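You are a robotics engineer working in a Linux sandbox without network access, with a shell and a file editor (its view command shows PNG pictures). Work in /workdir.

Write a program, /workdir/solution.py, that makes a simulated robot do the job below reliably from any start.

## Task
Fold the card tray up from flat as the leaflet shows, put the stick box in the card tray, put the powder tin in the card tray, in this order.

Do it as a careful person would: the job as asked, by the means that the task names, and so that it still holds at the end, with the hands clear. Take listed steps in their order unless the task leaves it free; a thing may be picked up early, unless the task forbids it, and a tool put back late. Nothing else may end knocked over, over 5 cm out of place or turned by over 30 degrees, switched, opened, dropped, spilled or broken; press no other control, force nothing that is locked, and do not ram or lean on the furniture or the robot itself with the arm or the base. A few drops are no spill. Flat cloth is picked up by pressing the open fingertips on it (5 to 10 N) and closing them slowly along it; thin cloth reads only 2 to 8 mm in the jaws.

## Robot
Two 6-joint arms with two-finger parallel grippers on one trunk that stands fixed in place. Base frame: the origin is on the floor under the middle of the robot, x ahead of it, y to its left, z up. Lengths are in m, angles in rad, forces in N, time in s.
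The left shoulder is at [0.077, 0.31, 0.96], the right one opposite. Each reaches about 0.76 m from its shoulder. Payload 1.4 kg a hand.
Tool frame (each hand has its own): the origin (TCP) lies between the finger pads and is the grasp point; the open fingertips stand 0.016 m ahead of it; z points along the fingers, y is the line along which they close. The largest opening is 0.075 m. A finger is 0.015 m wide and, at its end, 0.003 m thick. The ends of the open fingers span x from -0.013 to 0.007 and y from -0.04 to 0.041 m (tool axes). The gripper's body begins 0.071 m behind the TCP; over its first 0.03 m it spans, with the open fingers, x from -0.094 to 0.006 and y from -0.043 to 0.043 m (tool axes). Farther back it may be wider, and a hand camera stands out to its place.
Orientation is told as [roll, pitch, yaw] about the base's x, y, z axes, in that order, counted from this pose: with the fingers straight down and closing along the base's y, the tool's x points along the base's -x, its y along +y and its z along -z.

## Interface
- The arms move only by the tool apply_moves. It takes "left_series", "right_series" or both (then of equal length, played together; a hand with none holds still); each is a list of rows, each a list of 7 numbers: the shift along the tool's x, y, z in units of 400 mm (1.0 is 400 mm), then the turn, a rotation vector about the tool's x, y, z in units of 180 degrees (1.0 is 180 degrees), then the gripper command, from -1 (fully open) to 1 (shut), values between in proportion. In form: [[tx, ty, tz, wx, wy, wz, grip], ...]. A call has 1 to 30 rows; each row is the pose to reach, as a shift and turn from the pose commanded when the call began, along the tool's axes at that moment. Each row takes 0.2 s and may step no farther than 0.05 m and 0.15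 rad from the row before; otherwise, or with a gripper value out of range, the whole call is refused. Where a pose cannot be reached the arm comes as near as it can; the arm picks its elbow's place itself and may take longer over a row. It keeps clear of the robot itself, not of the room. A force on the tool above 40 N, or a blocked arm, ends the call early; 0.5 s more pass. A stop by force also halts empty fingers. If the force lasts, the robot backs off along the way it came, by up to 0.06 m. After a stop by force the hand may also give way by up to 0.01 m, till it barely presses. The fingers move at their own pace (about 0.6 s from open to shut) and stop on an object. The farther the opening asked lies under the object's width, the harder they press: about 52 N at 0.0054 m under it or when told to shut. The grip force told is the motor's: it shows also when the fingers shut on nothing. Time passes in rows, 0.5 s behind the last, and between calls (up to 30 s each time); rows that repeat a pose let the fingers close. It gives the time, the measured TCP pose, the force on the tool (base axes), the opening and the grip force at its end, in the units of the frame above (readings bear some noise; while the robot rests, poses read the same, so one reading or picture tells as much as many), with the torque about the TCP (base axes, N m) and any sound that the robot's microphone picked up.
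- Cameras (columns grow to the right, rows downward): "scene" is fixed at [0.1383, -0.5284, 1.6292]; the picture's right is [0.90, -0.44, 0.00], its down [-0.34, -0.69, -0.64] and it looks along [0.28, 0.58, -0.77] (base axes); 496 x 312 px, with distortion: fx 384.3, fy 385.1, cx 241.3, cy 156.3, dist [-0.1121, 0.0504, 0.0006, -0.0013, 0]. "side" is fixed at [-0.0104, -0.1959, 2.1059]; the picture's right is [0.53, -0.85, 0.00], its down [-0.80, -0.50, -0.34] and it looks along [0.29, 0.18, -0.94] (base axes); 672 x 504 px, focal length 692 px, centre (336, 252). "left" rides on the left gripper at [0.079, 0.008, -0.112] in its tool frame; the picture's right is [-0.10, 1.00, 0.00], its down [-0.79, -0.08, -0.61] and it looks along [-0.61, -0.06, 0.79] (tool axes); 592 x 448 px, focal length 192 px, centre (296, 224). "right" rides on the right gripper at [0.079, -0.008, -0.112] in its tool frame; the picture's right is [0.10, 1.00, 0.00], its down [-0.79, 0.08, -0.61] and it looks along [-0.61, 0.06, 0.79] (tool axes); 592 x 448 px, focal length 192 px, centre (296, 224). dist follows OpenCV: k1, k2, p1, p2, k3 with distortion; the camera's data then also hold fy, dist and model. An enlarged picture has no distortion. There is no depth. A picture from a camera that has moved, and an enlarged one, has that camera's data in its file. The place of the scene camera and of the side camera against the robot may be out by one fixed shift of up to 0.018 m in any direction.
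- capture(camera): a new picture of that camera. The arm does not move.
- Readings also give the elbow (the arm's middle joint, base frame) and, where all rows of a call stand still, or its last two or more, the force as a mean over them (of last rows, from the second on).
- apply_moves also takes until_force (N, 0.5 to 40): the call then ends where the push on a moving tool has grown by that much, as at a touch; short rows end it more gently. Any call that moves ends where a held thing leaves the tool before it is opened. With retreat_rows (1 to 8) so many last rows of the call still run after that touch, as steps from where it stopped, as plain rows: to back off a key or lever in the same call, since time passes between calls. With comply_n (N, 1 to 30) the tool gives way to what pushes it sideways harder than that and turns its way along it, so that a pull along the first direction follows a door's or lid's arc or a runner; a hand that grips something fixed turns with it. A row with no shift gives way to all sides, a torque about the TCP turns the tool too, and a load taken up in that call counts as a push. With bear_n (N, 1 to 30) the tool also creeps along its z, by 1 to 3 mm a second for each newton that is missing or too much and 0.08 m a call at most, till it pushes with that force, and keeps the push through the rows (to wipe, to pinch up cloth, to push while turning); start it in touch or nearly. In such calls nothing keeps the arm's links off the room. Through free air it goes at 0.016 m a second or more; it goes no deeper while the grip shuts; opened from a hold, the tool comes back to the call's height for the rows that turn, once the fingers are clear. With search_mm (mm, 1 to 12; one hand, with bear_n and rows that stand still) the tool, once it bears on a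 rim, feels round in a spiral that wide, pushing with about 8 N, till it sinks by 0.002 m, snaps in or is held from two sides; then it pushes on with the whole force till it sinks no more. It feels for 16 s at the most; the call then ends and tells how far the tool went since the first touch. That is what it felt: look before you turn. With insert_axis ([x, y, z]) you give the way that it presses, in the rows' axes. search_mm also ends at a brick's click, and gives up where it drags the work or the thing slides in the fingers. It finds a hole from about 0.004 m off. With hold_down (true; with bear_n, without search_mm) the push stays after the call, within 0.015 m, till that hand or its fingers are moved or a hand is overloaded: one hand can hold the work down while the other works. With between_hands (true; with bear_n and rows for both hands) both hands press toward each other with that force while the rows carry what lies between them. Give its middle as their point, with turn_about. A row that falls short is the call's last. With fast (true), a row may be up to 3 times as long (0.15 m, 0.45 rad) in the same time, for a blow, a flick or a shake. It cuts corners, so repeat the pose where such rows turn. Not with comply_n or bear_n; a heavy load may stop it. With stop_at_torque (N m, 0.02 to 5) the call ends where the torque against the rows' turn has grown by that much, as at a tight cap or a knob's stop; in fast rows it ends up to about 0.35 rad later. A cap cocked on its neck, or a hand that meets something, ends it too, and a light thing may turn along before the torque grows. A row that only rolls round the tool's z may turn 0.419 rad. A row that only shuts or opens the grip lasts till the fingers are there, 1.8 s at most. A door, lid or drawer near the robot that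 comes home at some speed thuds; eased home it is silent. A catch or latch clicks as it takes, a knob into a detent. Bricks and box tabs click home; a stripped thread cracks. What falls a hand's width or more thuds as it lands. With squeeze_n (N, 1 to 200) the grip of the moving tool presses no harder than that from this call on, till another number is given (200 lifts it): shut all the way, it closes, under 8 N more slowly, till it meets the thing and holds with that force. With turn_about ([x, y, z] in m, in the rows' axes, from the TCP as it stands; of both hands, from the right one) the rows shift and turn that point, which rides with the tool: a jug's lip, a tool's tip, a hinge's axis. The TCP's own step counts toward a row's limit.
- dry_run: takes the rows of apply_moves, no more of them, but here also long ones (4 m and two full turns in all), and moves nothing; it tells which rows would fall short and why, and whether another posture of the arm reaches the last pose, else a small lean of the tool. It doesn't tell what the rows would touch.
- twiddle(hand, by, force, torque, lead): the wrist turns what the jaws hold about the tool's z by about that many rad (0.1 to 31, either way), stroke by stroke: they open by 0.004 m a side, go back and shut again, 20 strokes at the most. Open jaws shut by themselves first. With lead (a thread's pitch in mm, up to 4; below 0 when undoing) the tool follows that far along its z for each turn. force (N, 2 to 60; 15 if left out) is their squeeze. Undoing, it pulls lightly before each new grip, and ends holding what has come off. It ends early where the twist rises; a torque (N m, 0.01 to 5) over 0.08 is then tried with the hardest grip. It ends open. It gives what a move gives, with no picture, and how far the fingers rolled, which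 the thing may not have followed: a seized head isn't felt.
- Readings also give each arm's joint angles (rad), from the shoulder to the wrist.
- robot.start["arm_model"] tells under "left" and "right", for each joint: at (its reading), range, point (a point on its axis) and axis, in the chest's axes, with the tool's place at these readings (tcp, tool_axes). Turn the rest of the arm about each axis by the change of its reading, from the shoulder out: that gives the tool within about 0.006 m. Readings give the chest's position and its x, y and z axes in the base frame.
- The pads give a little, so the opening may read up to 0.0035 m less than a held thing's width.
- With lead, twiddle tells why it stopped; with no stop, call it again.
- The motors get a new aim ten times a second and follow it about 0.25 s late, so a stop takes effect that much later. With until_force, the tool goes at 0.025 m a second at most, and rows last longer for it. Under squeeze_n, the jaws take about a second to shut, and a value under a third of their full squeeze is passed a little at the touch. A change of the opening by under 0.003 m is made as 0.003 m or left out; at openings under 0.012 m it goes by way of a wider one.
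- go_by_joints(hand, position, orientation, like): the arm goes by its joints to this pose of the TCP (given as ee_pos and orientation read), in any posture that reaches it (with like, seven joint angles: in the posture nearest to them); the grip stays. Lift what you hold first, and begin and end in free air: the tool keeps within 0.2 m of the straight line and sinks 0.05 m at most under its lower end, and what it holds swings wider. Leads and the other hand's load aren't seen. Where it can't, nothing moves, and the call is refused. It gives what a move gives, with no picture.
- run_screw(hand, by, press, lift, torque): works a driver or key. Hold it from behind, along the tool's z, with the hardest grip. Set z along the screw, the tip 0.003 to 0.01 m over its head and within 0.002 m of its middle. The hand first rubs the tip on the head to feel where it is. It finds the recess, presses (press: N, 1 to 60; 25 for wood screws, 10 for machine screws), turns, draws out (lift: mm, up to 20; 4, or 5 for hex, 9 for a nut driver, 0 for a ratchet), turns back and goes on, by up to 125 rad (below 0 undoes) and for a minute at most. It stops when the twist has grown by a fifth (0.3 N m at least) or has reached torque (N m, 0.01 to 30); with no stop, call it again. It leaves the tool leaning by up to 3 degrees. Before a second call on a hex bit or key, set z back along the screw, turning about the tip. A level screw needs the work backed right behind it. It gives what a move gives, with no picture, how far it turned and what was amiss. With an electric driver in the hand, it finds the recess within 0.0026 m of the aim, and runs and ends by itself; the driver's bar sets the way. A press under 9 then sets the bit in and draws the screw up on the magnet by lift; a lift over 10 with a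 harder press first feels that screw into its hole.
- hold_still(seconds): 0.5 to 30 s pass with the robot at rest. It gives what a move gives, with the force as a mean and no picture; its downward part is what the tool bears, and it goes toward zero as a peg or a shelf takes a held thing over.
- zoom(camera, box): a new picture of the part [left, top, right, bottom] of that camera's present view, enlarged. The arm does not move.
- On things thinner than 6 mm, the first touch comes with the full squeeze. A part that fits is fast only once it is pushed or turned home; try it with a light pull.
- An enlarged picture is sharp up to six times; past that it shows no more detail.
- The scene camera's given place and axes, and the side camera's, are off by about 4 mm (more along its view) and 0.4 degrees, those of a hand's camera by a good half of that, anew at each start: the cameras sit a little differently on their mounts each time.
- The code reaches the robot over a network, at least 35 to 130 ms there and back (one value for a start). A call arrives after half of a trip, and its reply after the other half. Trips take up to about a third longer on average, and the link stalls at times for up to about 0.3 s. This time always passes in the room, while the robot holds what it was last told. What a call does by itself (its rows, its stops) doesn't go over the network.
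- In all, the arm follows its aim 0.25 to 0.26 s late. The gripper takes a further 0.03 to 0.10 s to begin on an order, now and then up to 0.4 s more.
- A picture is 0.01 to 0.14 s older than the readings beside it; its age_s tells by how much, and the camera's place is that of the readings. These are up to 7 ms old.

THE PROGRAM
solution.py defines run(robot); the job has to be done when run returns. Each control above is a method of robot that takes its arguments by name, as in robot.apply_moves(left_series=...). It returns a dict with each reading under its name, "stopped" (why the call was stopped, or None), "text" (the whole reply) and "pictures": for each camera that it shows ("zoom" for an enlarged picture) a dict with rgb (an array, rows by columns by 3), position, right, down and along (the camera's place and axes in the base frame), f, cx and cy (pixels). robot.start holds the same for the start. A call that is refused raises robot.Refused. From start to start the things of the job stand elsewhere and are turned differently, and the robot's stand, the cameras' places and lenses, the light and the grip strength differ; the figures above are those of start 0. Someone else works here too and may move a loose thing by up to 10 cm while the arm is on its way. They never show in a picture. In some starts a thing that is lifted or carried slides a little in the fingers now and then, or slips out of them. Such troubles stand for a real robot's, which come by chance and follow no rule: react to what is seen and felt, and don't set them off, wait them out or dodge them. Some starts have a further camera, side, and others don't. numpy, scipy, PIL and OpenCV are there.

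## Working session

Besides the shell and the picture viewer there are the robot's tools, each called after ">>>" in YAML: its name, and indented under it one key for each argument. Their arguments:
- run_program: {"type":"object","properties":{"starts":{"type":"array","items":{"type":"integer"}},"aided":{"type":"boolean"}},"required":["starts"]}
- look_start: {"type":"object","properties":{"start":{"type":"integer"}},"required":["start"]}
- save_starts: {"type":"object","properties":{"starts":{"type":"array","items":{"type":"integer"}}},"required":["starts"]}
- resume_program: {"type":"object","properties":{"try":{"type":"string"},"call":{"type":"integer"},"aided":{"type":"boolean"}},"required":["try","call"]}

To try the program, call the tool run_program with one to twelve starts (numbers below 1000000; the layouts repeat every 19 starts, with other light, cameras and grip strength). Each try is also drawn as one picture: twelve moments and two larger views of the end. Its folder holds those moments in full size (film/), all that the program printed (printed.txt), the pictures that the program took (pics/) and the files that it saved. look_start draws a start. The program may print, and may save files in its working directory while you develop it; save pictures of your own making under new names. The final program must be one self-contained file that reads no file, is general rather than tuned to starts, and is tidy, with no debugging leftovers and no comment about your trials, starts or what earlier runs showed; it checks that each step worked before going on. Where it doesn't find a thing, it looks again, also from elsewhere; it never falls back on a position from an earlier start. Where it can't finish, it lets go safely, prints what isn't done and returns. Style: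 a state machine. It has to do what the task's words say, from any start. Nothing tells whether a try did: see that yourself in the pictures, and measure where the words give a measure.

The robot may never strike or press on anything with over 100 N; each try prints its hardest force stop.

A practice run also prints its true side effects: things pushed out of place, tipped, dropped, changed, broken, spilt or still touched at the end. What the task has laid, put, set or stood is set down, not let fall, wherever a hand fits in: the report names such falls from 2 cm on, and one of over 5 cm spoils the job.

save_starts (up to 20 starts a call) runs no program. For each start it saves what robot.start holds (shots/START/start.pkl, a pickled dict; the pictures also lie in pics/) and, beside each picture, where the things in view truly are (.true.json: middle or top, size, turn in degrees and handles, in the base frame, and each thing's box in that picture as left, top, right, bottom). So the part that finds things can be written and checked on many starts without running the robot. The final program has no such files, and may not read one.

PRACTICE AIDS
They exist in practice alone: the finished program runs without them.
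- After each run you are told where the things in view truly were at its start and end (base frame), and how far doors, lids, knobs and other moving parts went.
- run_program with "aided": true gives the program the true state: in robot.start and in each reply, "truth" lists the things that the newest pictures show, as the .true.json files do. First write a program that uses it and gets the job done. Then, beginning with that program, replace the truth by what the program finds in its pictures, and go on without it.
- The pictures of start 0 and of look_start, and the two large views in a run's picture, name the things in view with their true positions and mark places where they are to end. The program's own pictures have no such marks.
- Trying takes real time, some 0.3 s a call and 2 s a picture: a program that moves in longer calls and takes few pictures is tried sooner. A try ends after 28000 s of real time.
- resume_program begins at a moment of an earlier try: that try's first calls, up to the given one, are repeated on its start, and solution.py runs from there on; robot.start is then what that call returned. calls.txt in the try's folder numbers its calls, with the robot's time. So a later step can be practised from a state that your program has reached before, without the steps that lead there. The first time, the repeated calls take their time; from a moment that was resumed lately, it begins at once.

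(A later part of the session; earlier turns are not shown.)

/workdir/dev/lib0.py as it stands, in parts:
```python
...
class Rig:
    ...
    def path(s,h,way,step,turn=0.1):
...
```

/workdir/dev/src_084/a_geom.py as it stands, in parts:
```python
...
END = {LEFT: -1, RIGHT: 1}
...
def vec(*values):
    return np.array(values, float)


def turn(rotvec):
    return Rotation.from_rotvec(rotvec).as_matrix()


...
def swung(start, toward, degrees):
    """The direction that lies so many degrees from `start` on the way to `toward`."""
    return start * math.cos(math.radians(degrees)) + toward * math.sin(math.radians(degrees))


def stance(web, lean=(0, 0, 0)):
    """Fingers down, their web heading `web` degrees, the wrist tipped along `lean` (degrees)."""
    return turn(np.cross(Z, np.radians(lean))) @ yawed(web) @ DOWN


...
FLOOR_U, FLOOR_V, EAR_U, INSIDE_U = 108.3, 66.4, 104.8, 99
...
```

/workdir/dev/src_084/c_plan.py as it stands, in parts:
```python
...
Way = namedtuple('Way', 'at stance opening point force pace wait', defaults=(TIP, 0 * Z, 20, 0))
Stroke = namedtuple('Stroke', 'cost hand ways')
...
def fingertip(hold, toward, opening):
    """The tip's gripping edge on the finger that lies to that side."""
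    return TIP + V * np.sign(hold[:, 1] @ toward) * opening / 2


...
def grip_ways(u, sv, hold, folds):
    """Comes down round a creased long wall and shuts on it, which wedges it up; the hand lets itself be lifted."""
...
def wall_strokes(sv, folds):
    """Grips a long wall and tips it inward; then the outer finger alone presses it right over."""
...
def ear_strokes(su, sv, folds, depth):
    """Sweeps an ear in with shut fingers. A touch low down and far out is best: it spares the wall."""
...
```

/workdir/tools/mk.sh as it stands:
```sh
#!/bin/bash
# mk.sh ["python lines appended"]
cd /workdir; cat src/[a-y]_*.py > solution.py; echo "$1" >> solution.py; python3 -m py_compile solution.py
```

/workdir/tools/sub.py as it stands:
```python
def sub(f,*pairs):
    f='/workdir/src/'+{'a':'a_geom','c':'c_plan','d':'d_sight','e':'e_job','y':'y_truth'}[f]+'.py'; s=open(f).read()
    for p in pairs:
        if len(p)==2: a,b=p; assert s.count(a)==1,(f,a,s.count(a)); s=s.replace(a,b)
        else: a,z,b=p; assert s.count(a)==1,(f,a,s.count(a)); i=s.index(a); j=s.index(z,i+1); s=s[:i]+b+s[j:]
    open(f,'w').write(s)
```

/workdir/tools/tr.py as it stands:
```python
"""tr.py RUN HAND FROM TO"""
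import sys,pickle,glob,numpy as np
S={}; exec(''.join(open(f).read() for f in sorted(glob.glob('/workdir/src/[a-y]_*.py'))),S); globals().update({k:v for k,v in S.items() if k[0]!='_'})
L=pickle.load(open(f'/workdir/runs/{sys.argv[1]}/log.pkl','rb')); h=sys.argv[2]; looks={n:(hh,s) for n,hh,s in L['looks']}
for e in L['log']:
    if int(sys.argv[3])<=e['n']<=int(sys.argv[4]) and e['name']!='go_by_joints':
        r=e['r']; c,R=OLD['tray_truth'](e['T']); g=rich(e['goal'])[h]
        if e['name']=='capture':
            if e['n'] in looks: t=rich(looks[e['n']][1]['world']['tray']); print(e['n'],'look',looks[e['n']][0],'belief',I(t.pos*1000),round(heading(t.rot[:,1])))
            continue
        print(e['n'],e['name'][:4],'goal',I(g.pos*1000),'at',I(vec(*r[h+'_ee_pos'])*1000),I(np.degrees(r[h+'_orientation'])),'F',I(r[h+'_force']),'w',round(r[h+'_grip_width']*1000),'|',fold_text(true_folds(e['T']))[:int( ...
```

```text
truly, parts that move: card tray left inner wall turns from 90 (shut) to 0 (open) degrees: 0 at the start, 0 to 107.8 on the way, 90.5 at the end; card tray left wall top turns from 90 (shut) to 0 (open) degrees: 0 at the start, 0 to 98.3 on the way, 88.8 at the end; card tray right outer wall turns from 90 (shut) to 0 (open) degrees: 0 at the start, -0.1 to 90.5 on the way, 89.5 at the end; card tray left outer wall turns from 90 (shut) to 0 (open) degrees: 0 at the start, 0 to 90.5 on the way, 89.5 at the end; card tray right back ear turns from 90 (shut) to 0 (open) degrees: 0 at the start, -12.2 to 148.1 on the way, 89.6 at the end; card tray right wall top turns from 90 (shut) to 0 (open) degrees: 0 at the start, 0 to 99.9 on the way, 89.1 at the end; card tray back wall turns from 90 (shut) to 0 (open) degrees: 0 at the start, 0 to 140.6 on the way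, 89.4 at the end; card tray left front ear turns from 90 (shut) to 0 (open) degrees: 0 at the start, -27.1 to 151.2 on the way, 89.6 at the end
Done.

start 101: the program ran to its end; ended at 1129 s after 470 calls; force stops 0; side effects: none; picture: runs/084_start101/film.png
truly, at the start (base frame, m): card tray middle [0.492, 0.069, 0.742], turned -60.0 degrees; stick box middle [0.353, 0.342, 0.752], turned 81.0 degrees; card tray inside top [0.495, 0.071, 0.744], turned -60.0 degrees; powder tin middle [0.71, -0.207, 0.763], turned -148.0 degrees; card tray left inner wall middle [0.391, 0.244, 0.742], turned to 0.0 degrees (shut 90.0, open 0.0); card tray left wall top middle [0.407, 0.216, 0.742], turned to 0.0 degrees (shut 90.0, open 0.0); card tray left front ear middle [0.343, 0.139, 0.742], turned to 0.0 degrees (shut 90.0, open 0.0); card tray left outer wall middle [0.423, 0.188, 0.742], turned to 0.0 degrees (shut 90.0, open 0.0); card tray left back ear middle [0.506, 0.233, 0.742], turned to 0.0 degrees (shut 90.0, open 0.0); card tray front wall middle [0.409, 0.021, 0.742], turned to 0.0 degrees (shut 90.0, open 0.0); card tray back wall middle [0.575, 0.117, 0.742], turned to 0.0 degrees (shut 90.0, open 0.0); card tray right front ear middle [0.477, -0.095, 0.742], turned to 0.0 degrees (shut 90.0, open 0.0); card tray right outer wall middle [0.56, -0.05, 0.742], turned to 0.0 degrees (shut 90.0, open 0.0); card tray right back ear middle [0.64, -0.001, 0.742], turned to 0.0 degrees (shut 90.0, open 0.0); card tray right wall top middle [0.576, -0.078, 0.742], turned to 0.0 degrees (shut 90.0, open 0.0)
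truly, at the end (base frame, m): card tray middle [0.408, 0.012, 0.742], turned -91.0 degrees; stick box middle [0.404, 0.043, 0.755], turned -91.0 degrees; card tray inside top [0.412, 0.012, 0.744], turned -91.0 degrees; powder tin middle [0.405, -0.046, 0.766], turned -55.0 degrees; card tray left wall top middle [0.409, 0.118, 0.8], turned to 89.2 degrees (shut 90.0, open 0.0); card tray left front ear middle [0.373, 0.118, 0.77], turned to 89.6 degrees (shut 90.0, open 0.0); card tray left outer wall middle [0.41, 0.121, 0.771], turned to 89.5 degrees (shut 90.0, open 0.0); card tray left inner wall middle [0.409, 0.114, 0.772], turned to 90.0 degrees (shut 90.0, open 0.0); card tray right wall top middle [0.406, -0.093, 0.8], turned to 87.2 degrees (shut 90.0, open 0.0); card tray right front ear middle [0.369, -0.092, 0.77], turned to 89.6 degrees (shut 90.0, open 0.0); card tray right outer wall middle [0.406, -0.096, 0.771], turned to 89.5 degrees (shut 90.0, open 0.0); card tray left back ear middle [0.446, 0.117, 0.77], turned to 89.6 degrees (shut 90.0, open 0.0); card tray right inner wall middle [0.406, -0.089, 0.772], turned to 92.1 degrees (shut 90.0, open 0.0); card tray right back ear middle [0.443, -0.093, 0.77], turned to 89.6 degrees (shut 90.0, open 0.0); card tray front wall middle [0.341, 0.013, 0.771], turned to 89.6 degrees (shut 90.0, open 0.0); card tray back wall middle [0.475, 0.011, 0.771], turned to 89.4 degrees (shut 90.0, open 0.0)
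truly, parts that move: card tray left inner wall turns from 90 (shut) to 0 (open) degrees: 0 at the start, 0 to 107.2 on the way, 90 at the end; card tray left wall top turns from 90 (shut) to 0 (open) degrees: 0 at the start, 0 to 99.7 on the way, 89.2 at the end; card tray left front ear turns from 90 (shut) to 0 (open) degrees: 0 at the start, -27.1 to 149.5 on the way, 89.6 at the end; card tray left outer wall turns from 90 (shut) to 0 (open) degrees: 0 at the start, 0 to 90.5 on the way, 89.5 at the end; card tray left back ear turns from 90 (shut) to 0 (open) degrees: 0 at the start, -10.7 to 154.1 on the way, 89.6 at the end; card tray front wall turns from 90 (shut) to 0 (open) degrees: 0 at the start, 0 to 146 on the way, 89.6 at the end; card tray back wall turns from 90 (shut) to 0 (open) degrees: 0 at the start, 0 to 139.9 on the way, 89.4 at the end; card tray right front ear turns from 90 (shut) to 0 (open) degrees: 0 at the start, -27.1 to 151.3 on the way, 89.6 at the end
Done.

start 103: the program ran to its end; ended at 1050 s after 440 calls; force stops 0; side effects: none; picture: runs/084_start103/film.png
truly, at the start (base frame, m): card tray middle [0.491, -0.033, 0.734], turned 119.0 degrees; stick box middle [0.406, 0.322, 0.743], turned 176.0 degrees; card tray inside top [0.488, -0.035, 0.735], turned 119.0 degrees; powder tin middle [0.455, -0.26, 0.754], turned -155.0 degrees; card tray right back ear middle [0.344, 0.039, 0.734], turned to 0.0 degrees (shut 90.0, open 0.0); card tray right inner wall middle [0.394, 0.144, 0.734], turned to 0.0 degrees (shut 90.0, open 0.0); card tray right wall top middle [0.409, 0.116, 0.734], turned to 0.0 degrees (shut 90.0, open 0.0); card tray right outer wall middle [0.425, 0.087, 0.734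], turned to 0.0 degrees (shut 90.0, open 0.0); card tray back wall middle [0.407, -0.079, 0.734], turned to 0.0 degrees (shut 90.0, open 0.0); card tray left back ear middle [0.474, -0.196, 0.734], turned to 0.0 degrees (shut 90.0, open 0.0); card tray right front ear middle [0.509, 0.13, 0.734], turned to 0.0 degrees (shut 90.0, open 0.0); card tray left outer wall middle [0.558, -0.153, 0.734], turned to 0.0 degrees (shut 90.0, open 0.0); card tray left wall top middle [0.573, -0.182, 0.734], turned to 0.0 degrees (shut 90.0, open 0.0); card tray left inner wall middle [0.589, -0.21, 0.734], turned to 0.0 degrees (shut 90.0, open 0.0); card tray front wall middle [0.575, 0.013, 0.734], turned to 0.0 degrees (shut 90.0, open 0.0); card tray left front ear middle [0.639, -0.105, 0.734], turned to 0.0 degrees (shut 90.0, open 0.0)
truly, at the end (base frame, m): card tray middle [0.384, -0.033, 0.734], turned 89.0 degrees; stick box middle [0.382, -0.006, 0.746], turned 89.0 degrees; card tray inside top [0.38, -0.033, 0.735], turned 89.0 degrees; powder tin middle [0.377, -0.107, 0.757], turned -65.0 degrees; card tray left wall top middle [0.382, -0.138, 0.792], turned to 86.8 degrees (shut 90.0, open 0.0); card tray left back ear middle [0.345, -0.138, 0.762], turned to 89.6 degrees (shut 90.0, open 0.0); card tray left outer wall middle [0.382, -0.142, 0.763], turned to 89.5 degrees (shut 90.0, open 0.0); card tray left inner wall middle [0.382, -0.135, 0.764], turned to 92.5 degrees (shut 90.0, open 0.0); card tray left front ear middle [0.419, -0.139, 0.762], turned to 89.6 degrees (shut 90.0, open 0.0); card tray right wall top middle [0.386, 0.072, 0.792], turned to 88.1 degrees (shut 90.0, open 0.0); card tray right back ear middle [0.349, 0.072, 0.762], turned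 to 89.6 degrees (shut 90.0, open 0.0); card tray right outer wall middle [0.386, 0.075, 0.763], turned to 89.5 degrees (shut 90.0, open 0.0); card tray right inner wall middle [0.386, 0.068, 0.764], turned to 91.2 degrees (shut 90.0, open 0.0); card tray right front ear middle [0.423, 0.071, 0.762], turned to 89.6 degrees (shut 90.0, open 0.0); card tray back wall middle [0.317, -0.032, 0.763], turned to 89.5 degrees (shut 90.0, open 0.0); card tray front wall middle [0.451, -0.034, 0.763], turned to 89.4 degrees (shut 90.0, open 0.0)
truly, parts that move: card tray right back ear turns from 90 (shut) to 0 (open) degrees: 0 at the start, -12.2 to 148.3 on the way, 89.6 at the end; card tray right inner wall turns from 90 (shut) to 0 (open) degrees: 0 at the start, 0 to 108.4 on the way, 91.2 at the end; card tray right wall top turns from 90 (shut) to 0 (open) degrees: 0 at the start, 0 to 99.1 on the way, 88.1 at the end; card tray right outer wall turns from 90 (shut) to 0 (open) degrees: 0 at the start, 0 to 90.5 on the way, 89.5 at the end; card tray back wall turns from 90 (shut) to 0 (open) degrees: 0 at the start, 0 to 140.6 on the way, 89.5 at the end; card tray left back ear turns from 90 (shut) to 0 (open) degrees: 0 at the start, -12.2 to 152.5 on the way, 89.6 at the end; card tray right front ear turns from 90 (shut) to 0 (open) degrees: 0 at the start, -21.8 to 128.3 on the way, 89.6 at the end; card tray left outer wall turns from 90 (shut) to 0 (open) degrees: 0 at the start, 0 to 90.6 on the way, 89.5 at the end
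Done.

start 105: the program ran to its end; ended at 1061 s after 431 calls; force stops 0; side effects: none; picture: runs/084_start105/film.png
truly, at the start (base frame, m): card tray middle [0.303, 0.166, 0.747], turned -59.0 degrees; stick box middle [0.424, 0.426, 0.756], turned 142.0 degrees; card tray inside top [0.306, 0.168, 0.748], turned -59.0 degrees; powder tin middle [0.46, -0.131, 0.767], turned 161.0 degrees; card tray left back ear middle [0.315, 0.33, 0.747], turned to 0.0 degrees (shut 90.0, open 0.0); card tray left wall top middle [0.216, 0.312, 0.747], turned to 0.0 degrees (shut 90.0, open 0.0); card tray left inner wall middle [0.2, 0.34, 0.747], turned to 0.0 degrees (shut 90.0, open 0.0); card tray left outer wall middle [0.233, 0.285, 0.747], turned to 0.0 degrees (shut 90.0, open 0.0); card tray back wall middle [0.385, 0.215, 0.747], turned to 0.0 degrees (shut 90.0, open 0.0); card tray left front ear middle [0.153, 0.234, 0.747], turned to 0.0 degrees (shut 90.0, open 0.0); card tray front wall middle [0.221, 0.117, 0.747], turned to 0.0 degrees (shut 90.0, open 0.0); leaflet middle [0.57, 0.146, 0.878], turned -76.0 degrees; card tray right back ear middle [0.453, 0.099, 0.747], turned to 0.0 degrees (shut 90.0, open 0.0); card tray right outer wall middle [0.373, 0.048, 0.747], turned to 0.0 degrees (shut 90.0, open 0.0); card tray right wall top middle [0.39, 0.02, 0.747], turned to 0.0 degrees (shut 90.0, open 0.0); card tray right front ear middle [0.291, 0.002, 0.747], turned to 0.0 degrees (shut 90.0, open 0.0)
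truly, at the end (base frame, m): card tray middle [0.357, -0.061, 0.747], turned -73.0 degrees; stick box middle [0.348, -0.033, 0.759], turned 107.0 degrees; card tray inside top [0.361, -0.06, 0.748], turned -73.0 degrees; powder tin middle [0.37, -0.122, 0.77], turned 1.0 degrees; card tray right front ear middle [0.352, -0.173, 0.774], turned to 89.6 degrees (shut 90.0, open 0.0); card tray right wall top middle [0.387, -0.162, 0.805], turned to 87.1 degrees (shut 90.0, open 0.0); card tray right outer wall middle [0.388, -0.165, 0.776], turned to 89.5 degrees (shut 90.0, open 0.0); card tray right inner wall middle [0.386, -0.158, 0.777], turned to 92.2 degrees (shut 90.0, open 0.0); card tray right back ear middle [0.422, -0.151, 0.775], turned to 89.6 degrees (shut 90.0, open 0.0); card tray front wall middle [0.293, -0.08, 0.776], turned to 90.6 degrees (shut 90.0, open 0.0); card tray left wall top middle [0.326, 0.039, 0.805], turned to 88.1 degrees (shut 90.0, open 0.0); card tray left outer wall middle [0.325, 0.043, 0.776], turned to 89.5 degrees (shut 90.0, open 0.0); card tray left back ear middle [0.362, 0.05, 0.775], turned to 89.6 degrees (shut 90.0, open 0.0); card tray left inner wall middle [0.327, 0.036, 0.776], turned to 91.2 degrees (shut 90.0, open 0.0); card tray left front ear middle [0.292, 0.029, 0.774], turned to 89.6 degrees (shut 90.0, open 0.0); leaflet middle [0.57, 0.146, 0.878], turned -76.0 degrees
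truly, parts that move: card tray left back ear turns from 90 (shut) to 0 (open) degrees: 0 at the start, -11.8 to 155.4 on the way, 89.6 at the end; card tray left wall top turns from 90 (shut) to 0 (open) degrees: 0 at the start, -1.5 to 99.3 on the way, 88.1 at the end; card tray left inner wall turns from 90 (shut) to 0 (open) degrees: 0 at the start, -1.5 to 112.4 on the way, 91.2 at the end; card tray left outer wall turns from 90 (shut) to 0 (open) degrees: 0 at the start, -0.2 to 90.5 on the way, 89.5 at the end; card tray back wall turns from 90 (shut) to 0 (open) degrees: 0 at the start, 0 to 140.4 on the way, 89.6 at the end; card tray left front ear turns from 90 (shut) to 0 (open) degrees: 0 at the start, -27.9 to 144.4 on the way, 89.6 at the end; card tray front wall turns from 90 (shut) to 0 (open) degrees: 0 at the start, 0 to 146.7 on the way, 90.6 at the end; card tray right back ear turns from 90 (shut) to 0 (open) degrees: 0 at the start, -11.8 to 155 on the way, 89.6 at the end
Done.

start 106: the program ran to its end; ended at 1191 s after 491 calls; force stops 0; side effects: none; picture: runs/084_start106/film.png
truly, at the start (base frame, m): card tray middle [0.539, -0.036, 0.746], turned -61.0 degrees; stick box middle [0.353, 0.245, 0.756], turned -29.0 degrees; card tray inside top [0.543, -0.034, 0.748], turned -61.0 degrees; powder tin middle [0.543, -0.276, 0.767], turned 163.0 degrees; card tray left front ear middle [0.392, 0.037, 0.746], turned to 0.0 degrees (shut 90.0, open 0.0); card tray left inner wall middle [0.442, 0.141, 0.746], turned to 0.0 degrees (shut 90.0, open 0.0); card tray left wall top middle [0.458, 0.113, 0.746], turned to 0.0 degrees (shut 90.0, open 0.0); card tray left outer wall middle [0.473, 0.085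, 0.746], turned to 0.0 degrees (shut 90.0, open 0.0); card tray front wall middle [0.455, -0.082, 0.746], turned to 0.0 degrees (shut 90.0, open 0.0); card tray left back ear middle [0.557, 0.127, 0.746], turned to 0.0 degrees (shut 90.0, open 0.0); card tray back wall middle [0.623, 0.01, 0.746], turned to 0.0 degrees (shut 90.0, open 0.0); card tray right front ear middle [0.521, -0.199, 0.746], turned to 0.0 degrees (shut 90.0, open 0.0); card tray right outer wall middle [0.605, -0.157, 0.746], turned to 0.0 degrees (shut 90.0, open 0.0)
truly, at the end (base frame, m): card tray middle [0.384, 0.008, 0.746], turned -88.0 degrees; stick box middle [0.381, 0.038, 0.759], turned -87.0 degrees; card tray inside top [0.388, 0.008, 0.748], turned -88.0 degrees; powder tin middle [0.382, -0.055, 0.77], turned 164.0 degrees; card tray left wall top middle [0.38, 0.113, 0.804], turned to 89.7 degrees (shut 90.0, open 0.0); card tray left front ear middle [0.344, 0.112, 0.774], turned to 89.6 degrees (shut 90.0, open 0.0); card tray left outer wall middle [0.38, 0.116, 0.776], turned to 89.5 degrees (shut 90.0, open 0.0); card tray right wall top middle [0.387, -0.097, 0.805], turned to 87.8 degrees (shut 90.0, open 0.0); card tray left inner wall middle [0.381, 0.109, 0.776], turned to 89.6 degrees (shut 90.0, open 0.0); card tray right front ear middle [0.351, -0.099, 0.774], turned to 89.6 degrees (shut 90.0, open 0.0); card tray right outer wall middle [0.387, -0.101, 0.776], turned to 89.5 degrees (shut 90.0, open 0.0); card tray left back ear middle [0.417, 0.114, 0.774], turned to 89.6 degrees (shut 90.0, open 0.0); card tray right inner wall middle [0.387, -0.094, 0.776], turned to 91.4 degrees (shut 90.0, open 0.0); card tray right back ear middle [0.424, -0.096,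 0.774], turned to 89.6 degrees (shut 90.0, open 0.0); card tray front wall middle [0.318, 0.006, 0.776], turned to 90.2 degrees (shut 90.0, open 0.0); card tray back wall middle [0.45, 0.01, 0.776], turned to 90.5 degrees (shut 90.0, open 0.0)
truly, parts that move: card tray left front ear turns from 90 (shut) to 0 (open) degrees: 0 at the start, -8.5 to 150.2 on the way, 89.6 at the end; card tray left inner wall turns from 90 (shut) to 0 (open) degrees: 0 at the start, 0 to 111.3 on the way, 89.6 at the end; card tray left wall top turns from 90 (shut) to 0 (open) degrees: 0 at the start, 0 to 99.6 on the way, 89.7 at the end; card tray left outer wall turns from 90 (shut) to 0 (open) degrees: 0 at the start, 0 to 90.5 on the way, 89.5 at the end; card tray front wall turns from 90 (shut) to 0 (open) degrees: 0 at the start, 0 to 138.8 on the way, 90.2 at the end; card tray left back ear turns from 90 (shut) to 0 (open) degrees: 0 at the start, -17.9 to 151.7 on the way, 89.6 at the end; card tray back wall turns from 90 (shut) to 0 (open) degrees: 0 at the start, 0 to 142.7 on the way, 90.5 at the end; card tray right front ear turns from 90 (shut) to 0 (open) degrees: 0 at the start, -8.5 to 152.4 on the way, 89.6 at the end
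crease_walls: the tray is not where it was
Done.

start 107: the program ran to its end; ended at 1147 s after 478 calls; force stops 0; side effects: none; picture: runs/084_start107/film.png
truly, at the start (base frame, m): card tray middle [0.294, 0.113, 0.744], turned -55.0 degrees; stick box middle [0.324, 0.418, 0.753], turned -138.0 degrees; card tray inside top [0.297, 0.115, 0.745], turned -55.0 degrees; powder tin middle [0.503, -0.17, 0.764], turned -44.0 degrees; card tray right front ear middle [0.294, -0.052, 0.744], turned to 0.0 degrees (shut 90.0, open 0.0); card tray left back ear middle [0.294, 0.277, 0.744], turned to 0.0 degrees (shut 90.0, open 0.0); card tray right outer wall middle [0.373, 0.0, 0.744], turned to 0.0 degrees (shut 90.0, open 0.0); card tray front wall middle [0.216, 0.058, 0.744], turned to 0.0 degrees (shut 90.0, open 0.0); card tray right wall top middle [0.391, -0.026, 0.744], turned to 0.0 degrees (shut 90.0, open 0.0); card tray right inner wall middle [0.41, -0.052, 0.744], turned to 0.0 degrees (shut 90.0, open 0.0); card tray left outer wall middle [0.215, 0.226, 0.744], turned to 0.0 degrees (shut 90.0, open 0.0); card tray left wall top middle [0.197, 0.252, 0.744], turned to 0.0 degrees (shut 90.0, open 0.0); card tray back wall middle [0.372, 0.168, 0.744], turned to 0.0 degrees (shut 90.0, open 0.0); card tray left inner wall middle [0.179, 0.278, 0.744], turned to 0.0 degrees (shut 90.0, open 0.0); card tray right back ear middle [0.448, 0.056, 0.744], turned to 0.0 degrees (shut 90.0, open 0.0); card tray left front ear middle [0.14, 0.169, 0.744], turned to 0.0 degrees (shut 90.0, open 0.0)
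truly, at the end (base frame, m): card tray middle [0.365, 0.026, 0.744], turned -78.0 degrees; stick box middle [0.353, 0.055, 0.756], turned 103.0 degrees; card tray inside top [0.369, 0.027, 0.745], turned -78.0 degrees; powder tin middle [0.372, -0.035, 0.767], turned -65.0 degrees; card tray left wall top middle [0.343, 0.129, 0.802], turned to 88.7 degrees (shut 90.0, open 0.0); card tray left outer wall middle [0.342, 0.132, 0.773], turned to 89.5 degrees (shut 90.0, open 0.0); card tray left front ear middle [0.307, 0.121, 0.771], turned to 89.6 degrees (shut 90.0, open 0.0); card tray left inner wall middle [0.343, 0.125, 0.774], turned to 90.6 degrees (shut 90.0, open 0.0); card tray left back ear middle [0.379, 0.137, 0.772], turned to 89.6 degrees (shut 90.0, open 0.0); card tray right front ear middle [0.352, -0.085, 0.771], turned to 89.6 degrees (shut 90.0, open 0.0); card tray right wall top middle [0.387, -0.077, 0.802], turned to 87.7 degrees (shut 90.0, open 0.0); card tray right outer wall middle [0.388, -0.08, 0.773], turned to 89.5 degrees (shut 90.0, open 0.0); card tray right inner wall middle [0.387, -0.073, 0.774], turned to 91.6 degrees (shut 90.0, open 0.0); card tray right back ear middle [0.424, -0.069, 0.772], turned to 89.6 degrees (shut 90.0, open 0.0); card tray front wall middle [0.3, 0.012, 0.773], turned to 90.6 degrees (shut 90.0, open 0.0); card tray back wall middle [0.43, 0.04, 0.773], turned to 89.4 degrees (shut 90.0, open 0.0)
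truly, parts that move: card tray right front ear turns from 90 (shut) to 0 (open) degrees: 0 at the start, -12.8 to 151.3 on the way, 89.6 at the end; card tray left back ear turns from 90 (shut) to 0 (open) degrees: 0 at the start, -68.9 to 152.3 on the way, 89.6 at the end; card tray right outer wall turns from 90 (shut) to 0 (open) degrees: 0 at the start, 0 to 90.9 on the way, 89.5 at the end; card tray front wall turns from 90 (shut) to 0 (open) degrees: 0 at the start, 0 to 140.9 on the way, 90.6 at the end; card tray right wall top turns from 90 (shut) to 0 (open) degrees: 0 at the start, 0 to 98.5 on the way, 87.7 at the end; card tray right inner wall turns from 90 (shut) to 0 (open) degrees: 0 at the start, 0 to 108 on the way, 91.6 at the end; card tray left outer wall turns from 90 (shut) to 0 (open) degrees: 0 at the start, 0 to 90.5 on the way, 89.5 at the end; card tray left wall top turns from 90 (shut) to 0 (open) degrees: 0 at the start, 0 to 99.5 on the way, 88.7 at the end
pack: the fingers missed the stick box
Done.

start 108: the program ran to its end; ended at 1103 s after 447 calls; force stops 0; side effects: none; picture: runs/084_start108/film.png
truly, at the start (base frame, m): card tray middle [0.448, -0.073, 0.743], turned 77.0 degrees; stick box middle [0.435, 0.258, 0.752], turned 64.0 degrees; card tray inside top [0.445, -0.072, 0.744], turned 77.0 degrees; powder tin middle [0.358, -0.329, 0.763], turned 178.0 degrees; card tray left back ear middle [0.327, -0.183, 0.743], turned to 0.0 degrees (shut 90.0, open 0.0); card tray left outer wall middle [0.418, -0.207, 0.743], turned to 0.0 degrees (shut 90.0, open 0.0); card tray left wall top middle [0.411, -0.238, 0.743], turned to 0.0 degrees (shut 90.0, open 0.0); card tray left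 inner wall middle [0.404, -0.269, 0.743], turned to 0.0 degrees (shut 90.0, open 0.0); card tray right back ear middle [0.386, 0.08, 0.743], turned to 0.0 degrees (shut 90.0, open 0.0); card tray back wall middle [0.355, -0.051, 0.743], turned to 0.0 degrees (shut 90.0, open 0.0); card tray left front ear middle [0.511, -0.225, 0.743], turned to 0.0 degrees (shut 90.0, open 0.0); card tray right outer wall middle [0.479, 0.062, 0.743], turned to 0.0 degrees (shut 90.0, open 0.0); card tray front wall middle [0.542, -0.094, 0.743], turned to 0.0 degrees (shut 90.0, open 0.0); card tray right wall top middle [0.486, 0.093, 0.743], turned to 0.0 degrees (shut 90.0, open 0.0); card tray right inner wall middle [0.493, 0.124, 0.743], turned to 0.0 degrees (shut 90.0, open 0.0); card tray right front ear middle [0.57, 0.038, 0.743], turned to 0.0 degrees (shut 90.0, open 0.0)
truly, at the end (base frame, m): card tray middle [0.382, -0.043, 0.743], turned 76.0 degrees; stick box middle [0.386, -0.014, 0.755], turned -105.0 degrees; card tray inside top [0.379, -0.042, 0.744], turned 76.0 degrees; powder tin middle [0.364, -0.102, 0.766], turned -106.0 degrees; card tray left wall top middle [0.357, -0.145, 0.801], turned to 86.8 degrees (shut 90.0, open 0.0); card tray left outer wall middle [0.356, -0.149, 0.772], turned to 89.5 degrees (shut 90.0, open 0.0); card tray left back ear middle [0.321, -0.136, 0.771], turned to 89.6 degrees (shut 90.0, open 0.0); card tray left inner wall middle [0.358, -0.142, 0.772], turned to 92.5 degrees (shut 90.0, open 0.0); card tray left front ear middle [0.393, -0.154, 0.771], turned to 89.6 degrees (shut 90.0, open 0.0); card tray right back ear middle [0.372, 0.068, 0.771], turned to 89.6 degrees (shut 90.0, open 0.0); card tray right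 wall top middle [0.408, 0.059, 0.801], turned to 89.5 degrees (shut 90.0, open 0.0); card tray right outer wall middle [0.409, 0.062, 0.772], turned to 89.5 degrees (shut 90.0, open 0.0); card tray right inner wall middle [0.407, 0.055, 0.772], turned to 89.8 degrees (shut 90.0, open 0.0); card tray back wall middle [0.318, -0.027, 0.772], turned to 89.6 degrees (shut 90.0, open 0.0); card tray front wall middle [0.447, -0.06, 0.772], turned to 89.4 degrees (shut 90.0, open 0.0); card tray right front ear middle [0.444, 0.05, 0.771], turned to 89.6 degrees (shut 90.0, open 0.0)
truly, parts that move: card tray left back ear turns from 90 (shut) to 0 (open) degrees: 0 at the start, -27.9 to 149.6 on the way, 89.6 at the end; card tray left outer wall turns from 90 (shut) to 0 (open) degrees: 0 at the start, 0 to 90.5 on the way, 89.5 at the end; card tray left wall top turns from 90 (shut) to 0 (open) degrees: 0 at the start, 0 to 99.2 on the way, 86.8 at the end; card tray left inner wall turns from 90 (shut) to 0 (open) degrees: 0 at the start, 0 to 111.2 on the way, 92.5 at the end; card tray right back ear turns from 90 (shut) to 0 (open) degrees: 0 at the start, -27.9 to 150.7 on the way, 89.6 at the end; card tray back wall turns from 90 (shut) to 0 (open) degrees: 0 at the start, 0 to 146.7 on the way, 89.6 at the end; card tray left front ear turns from 90 (shut) to 0 (open) degrees: 0 at the start, -13.8 to 150.2 on the way, 89.6 at the end; card tray right outer wall turns from 90 (shut) to 0 (open) degrees: 0 at the start, 0 to 90.5 on the way, 89.5 at the end
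Done.

start 112: the program ran to its end; ended at 1103 s after 434 calls; force stops 0; side effects: none; picture: runs/084_start112/film.png
truly, at the start (base frame, m): card tray middle [0.314, -0.12, 0.742], turned 104.0 degrees; stick box middle [0.356, 0.235, 0.752], turned -49.0 degrees; card tray inside top [0.31, -0.121, 0.744], turned 104.0 degrees; powder tin middle [0.527, -0.254, 0.763], turned 135.0 degrees; card tray right inner wall middle [0.267, 0.076, 0.742], turned to 0.0 degrees (shut 90.0, open 0.0); card tray right wall top middle [0.274, 0.045, 0.742], turned to 0.0 degrees (shut 90.0, open 0.0); card tray right outer wall middle [0.282, 0.014, 0.742], turned to 0.0 degrees (shut 90.0, open 0.0); card tray right front ear middle [0.374, 0.033, 0.742], turned to 0.0 degrees (shut 90.0, open 0.0); card tray right back ear middle [0.191, -0.011, 0.742], turned to 0.0 degrees (shut 90.0, open 0.0); card tray front wall middle [0.407, -0.098, 0.742], turned to 0.0 degrees (shut 90.0, open 0.0); card tray back wall middle [0.221, -0.143, 0.742], turned to 0.0 degrees (shut 90.0, open 0.0); card tray left inner wall middle [0.361, -0.316, 0.742], turned to 0.0 degrees (shut 90.0, open 0.0); card tray left back ear middle [0.254, -0.273, 0.742], turned to 0.0 degrees (shut 90.0, open 0.0); card tray left wall top middle [0.354, -0.285, 0.742], turned to 0.0 degrees (shut 90.0, open 0.0); leaflet middle [0.644, 0.031, 0.874], turned -83.0 degrees; card tray left outer wall middle [0.346, -0.254, 0.742], turned to 0.0 degrees (shut 90.0, open 0.0)
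truly, at the end (base frame, m): card tray middle [0.381, 0.01, 0.742], turned 99.0 degrees; stick box middle [0.374, 0.038, 0.755], turned -81.0 degrees; card tray inside top [0.377, 0.009, 0.744], turned 99.0 degrees; powder tin middle [0.384, -0.052, 0.766], turned -35.0 degrees; card tray right wall top middle [0.364, 0.114, 0.801], turned to 87.4 degrees (shut 90.0, open 0.0); card tray right back ear middle [0.328, 0.108, 0.77], turned to 89.6 degrees (shut 90.0, open 0.0); card tray right outer wall middle [0.364, 0.117, 0.772], turned to 89.5 degrees (shut 90.0, open 0.0); card tray right inner wall middle [0.365, 0.11, 0.772], turned to 91.8 degrees (shut 90.0, open 0.0); card tray right front ear middle [0.401, 0.119, 0.77], turned to 89.6 degrees (shut 90.0, open 0.0); card tray left back ear middle [0.361, -0.1, 0.77], turned to 89.6 degrees (shut 90.0, open 0.0); card tray left wall top middle [0.397, -0.094, 0.801], turned to 88.0 degrees (shut 90.0, open 0.0); card tray left outer wall middle [0.398, -0.098, 0.772], turned to 89.5 degrees (shut 90.0, open 0.0); card tray left inner wall middle [0.397, -0.09, 0.772], turned to 91.3 degrees (shut 90.0, open 0.0); card tray left front ear middle [0.434, -0.088, 0.77], turned to 89.6 degrees (shut 90.0, open 0.0); card tray back wall middle [0.315, -0.001, 0.772], turned to 90.6 degrees (shut 90.0, open 0.0); card tray front wall middle [0.447, 0.02, 0.772], turned to 89.4 degrees (shut 90.0, open 0.0)
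truly, parts that move: card tray right inner wall turns from 90 (shut) to 0 (open) degrees: 0 at the start, 0 to 108.4 on the way, 91.8 at the end; card tray right wall top turns from 90 (shut) to 0 (open) degrees: 0 at the start, 0 to 99.3 on the way, 87.4 at the end; card tray right outer wall turns from 90 (shut) to 0 (open) degrees: 0 at the start, 0 to 90.5 on the way, 89.5 at the end; card tray right front ear turns from 90 (shut) to 0 (open) degrees: 0 at the start, -9.6 to 150.4 on the way, 89.6 at the end; card tray right back ear turns from 90 (shut) to 0 (open) degrees: 0 at the start, -13.2 to 150.3 on the way, 89.6 at the end; card tray front wall turns from 90 (shut) to 0 (open) degrees: 0 at the start, 0 to 139.4 on the way, 89.4 at the end; card tray back wall turns from 90 (shut) to 0 (open) degrees: 0 at the start, 0 to 141.1 on the way, 90.6 at the end; card tray left inner wall turns from 90 (shut) to 0 (open) degrees: 0 at the start, 0 to 111.6 on the way, 91.3 at the end
Done.
```

```bash
cd /workdir && python3 tools/sum.py 084 | cut -c1-520
```

```text
95: clearbox, crease44/28, wall-84/28, wall+84/88, END 440 sim 1057 real 1566 cpu 83 |  W 90 90 L o 90 88 91 R o 90 88 92 [-33  -5  13]t0 [61 -1 24]t0
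96: crease26/47@22 tray[-4 9 1], wall-86/46, wall+86/69, wall+@128!! 147 the right arm stopped short: stopped in row 2 (left hand): the fo, recover, wall+@165(again), move, END 498 sim 1229 real 1839 cpu 111 |  W 90 89 L o 90 88 91 R o 90 88 91 [-27  -3  13]t0 [68 -5 24]t0
97: clearbox, slide, slide, crease28/46, wall-84/45, wall+84/87, @205 w+=78/85, END 458 sim 1142 real 1710 cpu 103 |  W 89 90 L o 90 89 90 R o 90 89 90 [32  5 13]t0 [-63   5  24]t0
101: crease23/50, wall-87/49, wall+87/83, move, END 470 sim 1129 real 1732 cpu 98 |  W 90 89 L o 90 89 90 R o 90 87 92 [-31  -5  13]t0 [58 -2 24]t0
103: cleartin, crease47/30, wall-84/30, wall+84/86, END 440 sim 1050 real 1599 cpu 82 |  W 90 89 L o 90 88 91 R o 90 87 92 [27  2 12]t0 [-74   6  23]t0
105: cleartin, crease23/52, wall-87/51, wall+87/84, END 431 sim 1061 real 1635 cpu 83 |  W 91 90 L o 90 88 91 R o 90 87 92 [-29   0  12]t0 [62 -5 23]t0
106: @14 tray[-5 9 0], clearbox, crease@40!! 44 the tray is not where it was , recover, slide, slide, crease28/41, wall-83/41, wall+82/85, move, END 491 sim 1191 real 1724 cpu 109 |  W 90 90 L o 90 90 90 R o 90 88 91 [-30  -2  13]t0 [63 -4 24]t0
107: slide, slide, cleartin, crease47/25, wall-84/25, wall+84/92@126 e-+=-11/-34 w+=78/92 e++=-3/-34, packbox@414!! 421 the fingers missed the stick box , recover, END 478 sim 1147 real 1643 cpu 81 |  W 91 89 L o 90 89 91 R o 90 88 92 [-31  -6  12]t0 [61 -6 23]t0
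108: clearbox, crease23/48, wall-88/48, wall+87/84, END 447 sim 1103 real 1614 cpu 78 |  W 90 89 L o 90 90 90 R o 90 87 92 [29  3 12]t0 [-62   3  23]t0
112: @14 tray[-1 9 0], clearbox, crease23/47, wall-84/46, wall+84/83, END 434 sim 1103 real 1697 cpu 77 |  W 91 89 L o 90 87 92 R o 90 88 91 [29  3 13]t0 [-62   7  24]t0
```

```bash
cd /workdir && cp -r src dev/src_084_10of10; grep fold_wall runs/084_start96/out.txt runs/084_start107/out.txt | sed -E 's/\(the readings.*measured one//' | cut -c18-230; python3 tools/tr.py 084_start96 right 114 122;python3 tools/tr.py 084_start96 left 114 120; python3 tools/tr.py 084_start96 right 144 147;  python3 tools/tr.py 084_start96 left 145 147; python3 tools/tr.py 084_start107 right 142 149 50
```

```text
out.txt:72 fold_wall -1 room 18 l [-80 -134]0[-15 0] pin [50 0]90[27 0] | W 86 46 L e -10 0 R e -10 0 @[383 6] 1 
out.txt:100 fold_wall 1 room 9 r [80 123]180[15 0] pin [-50 0]120[0 0] | W 86 69 L e -10 0 R e -10 0 @[377 4] -8 
out.txt:128 fold_wall 1 room 16 r [80 123]180[0 0] pin [-50 -20]120[-23 -13] TROUBLE 147 the right arm stopped short: stopped in row 2 (left hand): the force on the tool passed its limit at 40 N  | W 86 85 L e -10
out.txt:165 fold_wall 1 room 16 r [80 123]180[15 0] pin [-50 -20]120[-12 -7] | W 86 84 L e -10 -1 R e -10 -1 @[350 4] -17 
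/out.txt:103 fold_wall -1 room 18 r [80 -123]180[15 0] pin [-50 0]117[-23 13] | W 84 25 L e -1 0 R e -1 0 @[371 20] 10 
/out.txt:126 fold_wall 1 room 16 r [80 134]180[15 0] pin [-50 -20]120[-12 -7] | W 84 92 L e -1 -34 R e -1 -34 @[373 22] 10 ERR e-+=-11/-34 w+=78/92 e++=-3/-34
114 look right belief [389   9 738] 1
115 appl goal [449 -85 782] at [451 -85 773] [  1 -12  91] F [ 6  4 -4] w 2 | W 86 90  [381   3 739] 1 t 0
116 hold goal [449 -85 782] at [451 -85 773] [  1 -12  91] F [ 7  4 -3] w 2 | W 86 90  [381   3 739] 1 t 0
117 appl goal [428 -86 770] at [433 -91 766] [-27 -11  94] F [10  5 -6] w 2 | W 86 116 [382   1 739] -3 t 0
118 hold goal [428 -86 770] at [432 -91 766] [-27 -11  94] F [ 8  3 -4] w 2 | W 86 116 [382   1 739] -3 t 0
119 appl goal [389 -89 766] at [405 -92 767] [-22 -12  94] F [ 5 -1 12] w 29 | W 86 117 [380   2 739] -5 t 0
120 hold goal [389 -89 766] at [405 -92 767] [-22 -12  94] F [ 6 -1 10] w 29 | W 86 117 [380   2 739] -5 t 0
121 appl goal [455 -85 847] at [453 -86 846] [  2 -12  91] F [-5 -3 -2] w 50 | W 86 69  [377   4 739] -8 t 0
122 look right belief [389   9 738] 1
114 look right belief [389   9 738] 1
115 appl goal [377  58 758] at [377  59 758] [ 2  3 28] F [-3  1 19] w 0 | W 86 90  [381   3 739] 1 t 0
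116 hold goal [377  58 758] at [377  59 758] [ 2  3 28] F [-4  1 17] w 0 | W 86 90  [381   3 739] 1 t 0
117 appl goal [377  58 758] at [375  57 758] [ 2  3 27] F [-4  0 15] w 0 | W 86 116 [382   1 739] -3 t 0
118 hold goal [377  58 758] at [375  57 758] [ 2  3 27] F [-6  0 17] w 0 | W 86 116 [382   1 739] -3 t 0
119 appl goal [377  58 758] at [374  57 758] [ 2  3 27] F [-5  0 18] w 0 | W 86 117 [380   2 739] -5 t 0
120 hold goal [377  58 758] at [374  57 758] [ 2  3 27] F [-5  1 18] w 0 | W 86 117 [380   2 739] -5 t 0
144 hold goal [435 -91 787] at [436 -93 771] [ 1  4 83] F [ 7  3 -2] w 2 | W 86 91  [380   4 739] -7 t 0
145 appl goal [413 -89 769] at [418 -94 766] [-28   3  81] F [9 6 0] w 2 | W 86 118 [376   2 740] -9 t 0
146 hold goal [413 -89 769] at [418 -94 766] [-27   3  81] F [6 3 0] w 2 | W 86 118 [376   2 740] -9 t 0
147 appl goal [375 -84 772] at [421 -93 772] [-29   3  81] F [-4 -4  3] w 28 | W 86 85  [364   6 739] -11 t 0
145 appl goal [360  70 751] at [358  68 752] [-27   2  20] F [-1 -2 14] w 0 | W 86 118 [376   2 740] -9 t 0
146 hold goal [360  70 751] at [358  68 752] [-27   2  20] F [-3 -2 14] w 0 | W 86 118 [376   2 740] -9 t 0
147 appl goal [360  70 751] at [357  62 755] [-29   3  19] F [ 1 -1  0] w 0 | W 86 85  [364   6 739] -11 t 0
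142 appl goal [450 -48 789] at [475 -42 787] [ -1 -16  99] F [-1 -1  1] w 20 | W 84 53 L e -1 0 R e -1 0 [371  20 742] 10 t 0
143 appl goal [475 -42 787] at [475 -42 787] [ -1 -16  99] F [0 0 1] w 20 | W 84 53 L e -1 0 R e -1 0 [371  20 742] 10 t 0
144 appl goal [450 -48 789] at [452 -43 799] [ -2 -16 100] F [6 4 4] w 2 | W 84 90 L e -1 0 R e -1 0 [374  22 742] 10 t 0
145 hold goal [450 -48 789] at [452 -43 799] [ -2 -16 100] F [4 3 3] w 2 | W 84 90 L e -1 0 R e -1 0 [374  22 742] 10 t 0
146 appl goal [427 -51 800] at [429 -47 797] [-30 -14 107] F [ 6  5 -8] w 2 | W 84 117 L e -1 0 R e -1 0 [374  22 742] 10 t 0
147 hold goal [427 -51 800] at [429 -47 796] [-30 -14 107] F [ 5  4 -4] w 2 | W 84 117 L e -1 0 R e -1 0 [374  22 742] 10 t 0
148 appl goal [389 -60 776] at [392 -56 778] [-22 -15 106] F [ 1  0 16] w 29 | W 84 143 L e -1 -17 R e -1 -17 [373  22 742] 10 t 0
149 hold goal [389 -60 776] at [387 -58 770] [-21 -15 106] F [ 5  2 11] w 29 | W 84 158 L e -1 -69 R e -1 -69 [373  22 742] 10 t 0
```

```bash
cd /workdir && cat > /tmp/p.py <<'E'
import sys; sys.path.insert(0,'/workdir/tools')
from sub import sub
sub('c',("def wall_strokes(sv, folds):","def ear_strokes(",'''def wall_strokes(sv, folds):
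    """Grips a long wall to stand it up; then the outer finger alone presses it right over."""
    out = sv * V
    for hand, u, side, tip in itertools.product(HANDS, (80, 55, 30), (0, 15, 25), (27, 20)):
        upright, hinge = stance(90 + 90 * END[hand], END[hand] * side * U), vec(END[hand] * u, sv * FLOOR_V, 2)

        def press(angle, lean, push, wait=0):
            return Way(hinge + 44 * swung(out, Z, angle) + out + Z, turn(sv * U * math.radians(lean)) @ upright, 28,
                       fingertip(upright, out, 28), push * swung(out, Z, angle + 90 + max(angle - 120, 0) / 2), 6, wait)

        ways = grip_ways(hinge[0], sv, upright, folds)
        ways.append(Way(hinge + 30 * Z - 4 * out, upright, 20, pace=2))
        ways += [press(100, 12, 2.5), press(122, tip, 3.5), press(135, tip, 6), press(149, 20, 14, 15), press(125, 15, 3)]
        ways += [Way(hinge + 6 * out + up * Z, upright, 50, pace=12) for up in (42, 95)]
        yield Stroke(side / 5 + (27 - tip) / 2, hand, ways)


'''))
E
python3 /tmp/p.py; tools/mk.sh "STATE=('084_start96',100); SLOW=('fold_wall',); STOP_AFTER='fold_wall'; MAX_TROUBLE=1"
```

```text
(no output)
```

>>> resume_program:
  try: "084_start96"
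  call: 100
  aided: true

```text
start 96: the program ran to its end; ended at 326 s after 35 calls; force stops 0; side effects: card tray is still touched; picture: runs/085_start96/film.png
truly, at the start (base frame, m): card tray middle [0.328, 0.004, 0.74], turned -53.0 degrees; stick box middle [0.454, 0.35, 0.75], turned -176.0 degrees; card tray inside top [0.331, 0.007, 0.742], turned -53.0 degrees; powder tin middle [0.493, -0.265, 0.761], turned -172.0 degrees; card tray right front ear middle [0.332, -0.16, 0.74], turned to 0.0 degrees (shut 90.0, open 0.0); card tray front wall middle [0.251, -0.053, 0.74], turned to 0.0 degrees (shut 90.0, open 0.0); card tray right outer wall middle [0.41, -0.106, 0.74], turned to 0.0 degrees (shut 90.0, open 0.0); card tray right wall top middle [0.429, -0.132, 0.74], turned to 0.0 degrees (shut 90.0, open 0.0); card tray right inner wall middle [0.448, -0.158, 0.74], turned to 0.0 degrees (shut 90.0, open 0.0); card tray right back ear middle [0.484, -0.048, 0.74], turned to 0.0 degrees (shut 90.0, open 0.0); card tray back wall middle [0.405, 0.061, 0.74], turned to 0.0 degrees (shut 90.0, open 0.0); card tray left front ear middle [0.172, 0.056, 0.74], turned to 0.0 degrees (shut 90.0, open 0.0); card tray left outer wall middle [0.246, 0.115, 0.74], turned to 0.0 degrees (shut 90.0, open 0.0); card tray left wall top middle [0.227, 0.141, 0.74], turned to 0.0 degrees (shut 90.0, open 0.0); leaflet middle [0.624, -0.028, 0.872], turned -88.0 degrees; card tray left back ear middle [0.323, 0.169, 0.74], turned to 0.0 degrees (shut 90.0, open 0.0)
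truly, at the end (base frame, m): card tray middle [0.372, 0.005, 0.74], turned -95.0 degrees; stick box middle [0.454, 0.35, 0.75], turned -176.0 degrees; card tray inside top [0.376, 0.005, 0.742], turned -95.0 degrees; powder tin middle [0.493, -0.265, 0.761], turned -172.0 degrees; card tray front wall middle [0.304, 0.011, 0.77], turned to 86.0 degrees (shut 90.0, open 0.0); card tray left outer wall middle [0.384, 0.142, 0.741], turned to 0.1 degrees (shut 90.0, open 0.0); card tray back wall middle [0.453, -0.002, 0.766], turned to 59.6 degrees (shut 90.0, open 0.0); card tray left front ear middle [0.31, 0.145, 0.768], turned to -10.5 degrees (shut 90.0, open 0.0); card tray left back ear middle [0.464, 0.132, 0.764], turned to 0.0 degrees (shut 90.0, open 0.0); card tray left wall top middle [0.387, 0.174, 0.741], turned to -0.0 degrees (shut 90.0, open 0.0); card tray left inner wall middle [0.389, 0.206, 0.741], turned to -0.0 degrees (shut 90.0, open 0.0); card tray right outer wall middle [0.361, -0.132, 0.741], turned to 0.0 degrees (shut 90.0, open 0.0); card tray right front ear middle [0.288, -0.123, 0.768], turned to -10.5 degrees (shut 90.0, open 0.0); card tray right back ear middle [0.441, -0.136, 0.764], turned to -0.0 degrees (shut 90.0, open 0.0); card tray right wall top middle [0.358, -0.164, 0.741], turned to -0.0 degrees (shut 90.0, open 0.0); card tray right inner wall middle [0.356, -0.196, 0.741], turned to -0.0 degrees (shut 90.0, open 0.0)
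truly, parts that move: card tray right front ear turns from 90 (shut) to 0 (open) degrees: 0 at the start, -23.6 to 0.1 on the way, -10.5 at the end; card tray front wall turns from 90 (shut) to 0 (open) degrees: 0 at the start, 0 to 144.8 on the way, 86 at the end; card tray right outer wall turns from 90 (shut) to 0 (open) degrees: 0 at the start, 0 to 2.8 on the way, 0 at the end; card tray right wall top turns from 90 (shut) to 0 (open) degrees: 0 at the start, 0 to 0 on the way, -0 at the end; card tray right inner wall turns from 90 (shut) to 0 (open) degrees: 0 at the start, 0 to 0 on the way, -0 at the end; card tray right back ear turns from 90 (shut) to 0 (open) degrees: 0 at the start, 0 to 0 on the way, -0 at the end; card tray back wall turns from 90 (shut) to 0 (open) degrees: 0 at the start, 0 to 102.3 on the way, 59.6 at the end; card tray left front ear turns from 90 (shut) to 0 (open) degrees: 0 at the start, -23.6 to 0.1 on the way, -10.5 at the end
```

```bash
cd /workdir && cat runs/085*/out.txt | cut -c1-150
```

```text
 120 r [80 62 32] [-1 8 -3] F [-3 8 -3] w20 W 86 79 L e -10 0 R e -10 0 @[381 3] 1
 121 r [80 60 46] [2 -2 -5] F [-2 8 -3] w28 W 86 101 L e -10 0 R e -10 0 @[379 2] -0
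 122 r [80 44 40] [2 9 4] F [0 9 0] w29 W 86 102 L e -10 0 R e -10 0 @[375 4] -3
 123 r [80 36 34] [3 14 8] F [1 9 4] w29 W 86 102 L e -10 0 R e -10 0 @[374 4] -3
 125 r [80 30 26] [4 18 6] F [2 8 12] w29 W 86 102 L e -10 0 R e -10 0 @[374 4] -4
 126 r [80 42 39] [2 4 -2] F [0 4 2] w29 W 86 102 L e -10 0 R e -10 0 @[372 5] -5
 127 r [80 72 44] [0 -1 0] F [2 -6 0] w50 W 86 60 L e -10 0 R e -10 0 @[372 5] -5
 128 r [80 72 97] [1 -1 -5] F [0 0 -2] w50 W 86 60 L e -10 0 R e -10 0 @[372 5] -5
100 fold_wall 1 room 9 r [80 123]180[15 0] pin [-50 0]120[0 0] | W 86 60 L e -10 0 R e -10 0 @[372 5] -5 
END 135 sim 326 real 125 cpu 10
```

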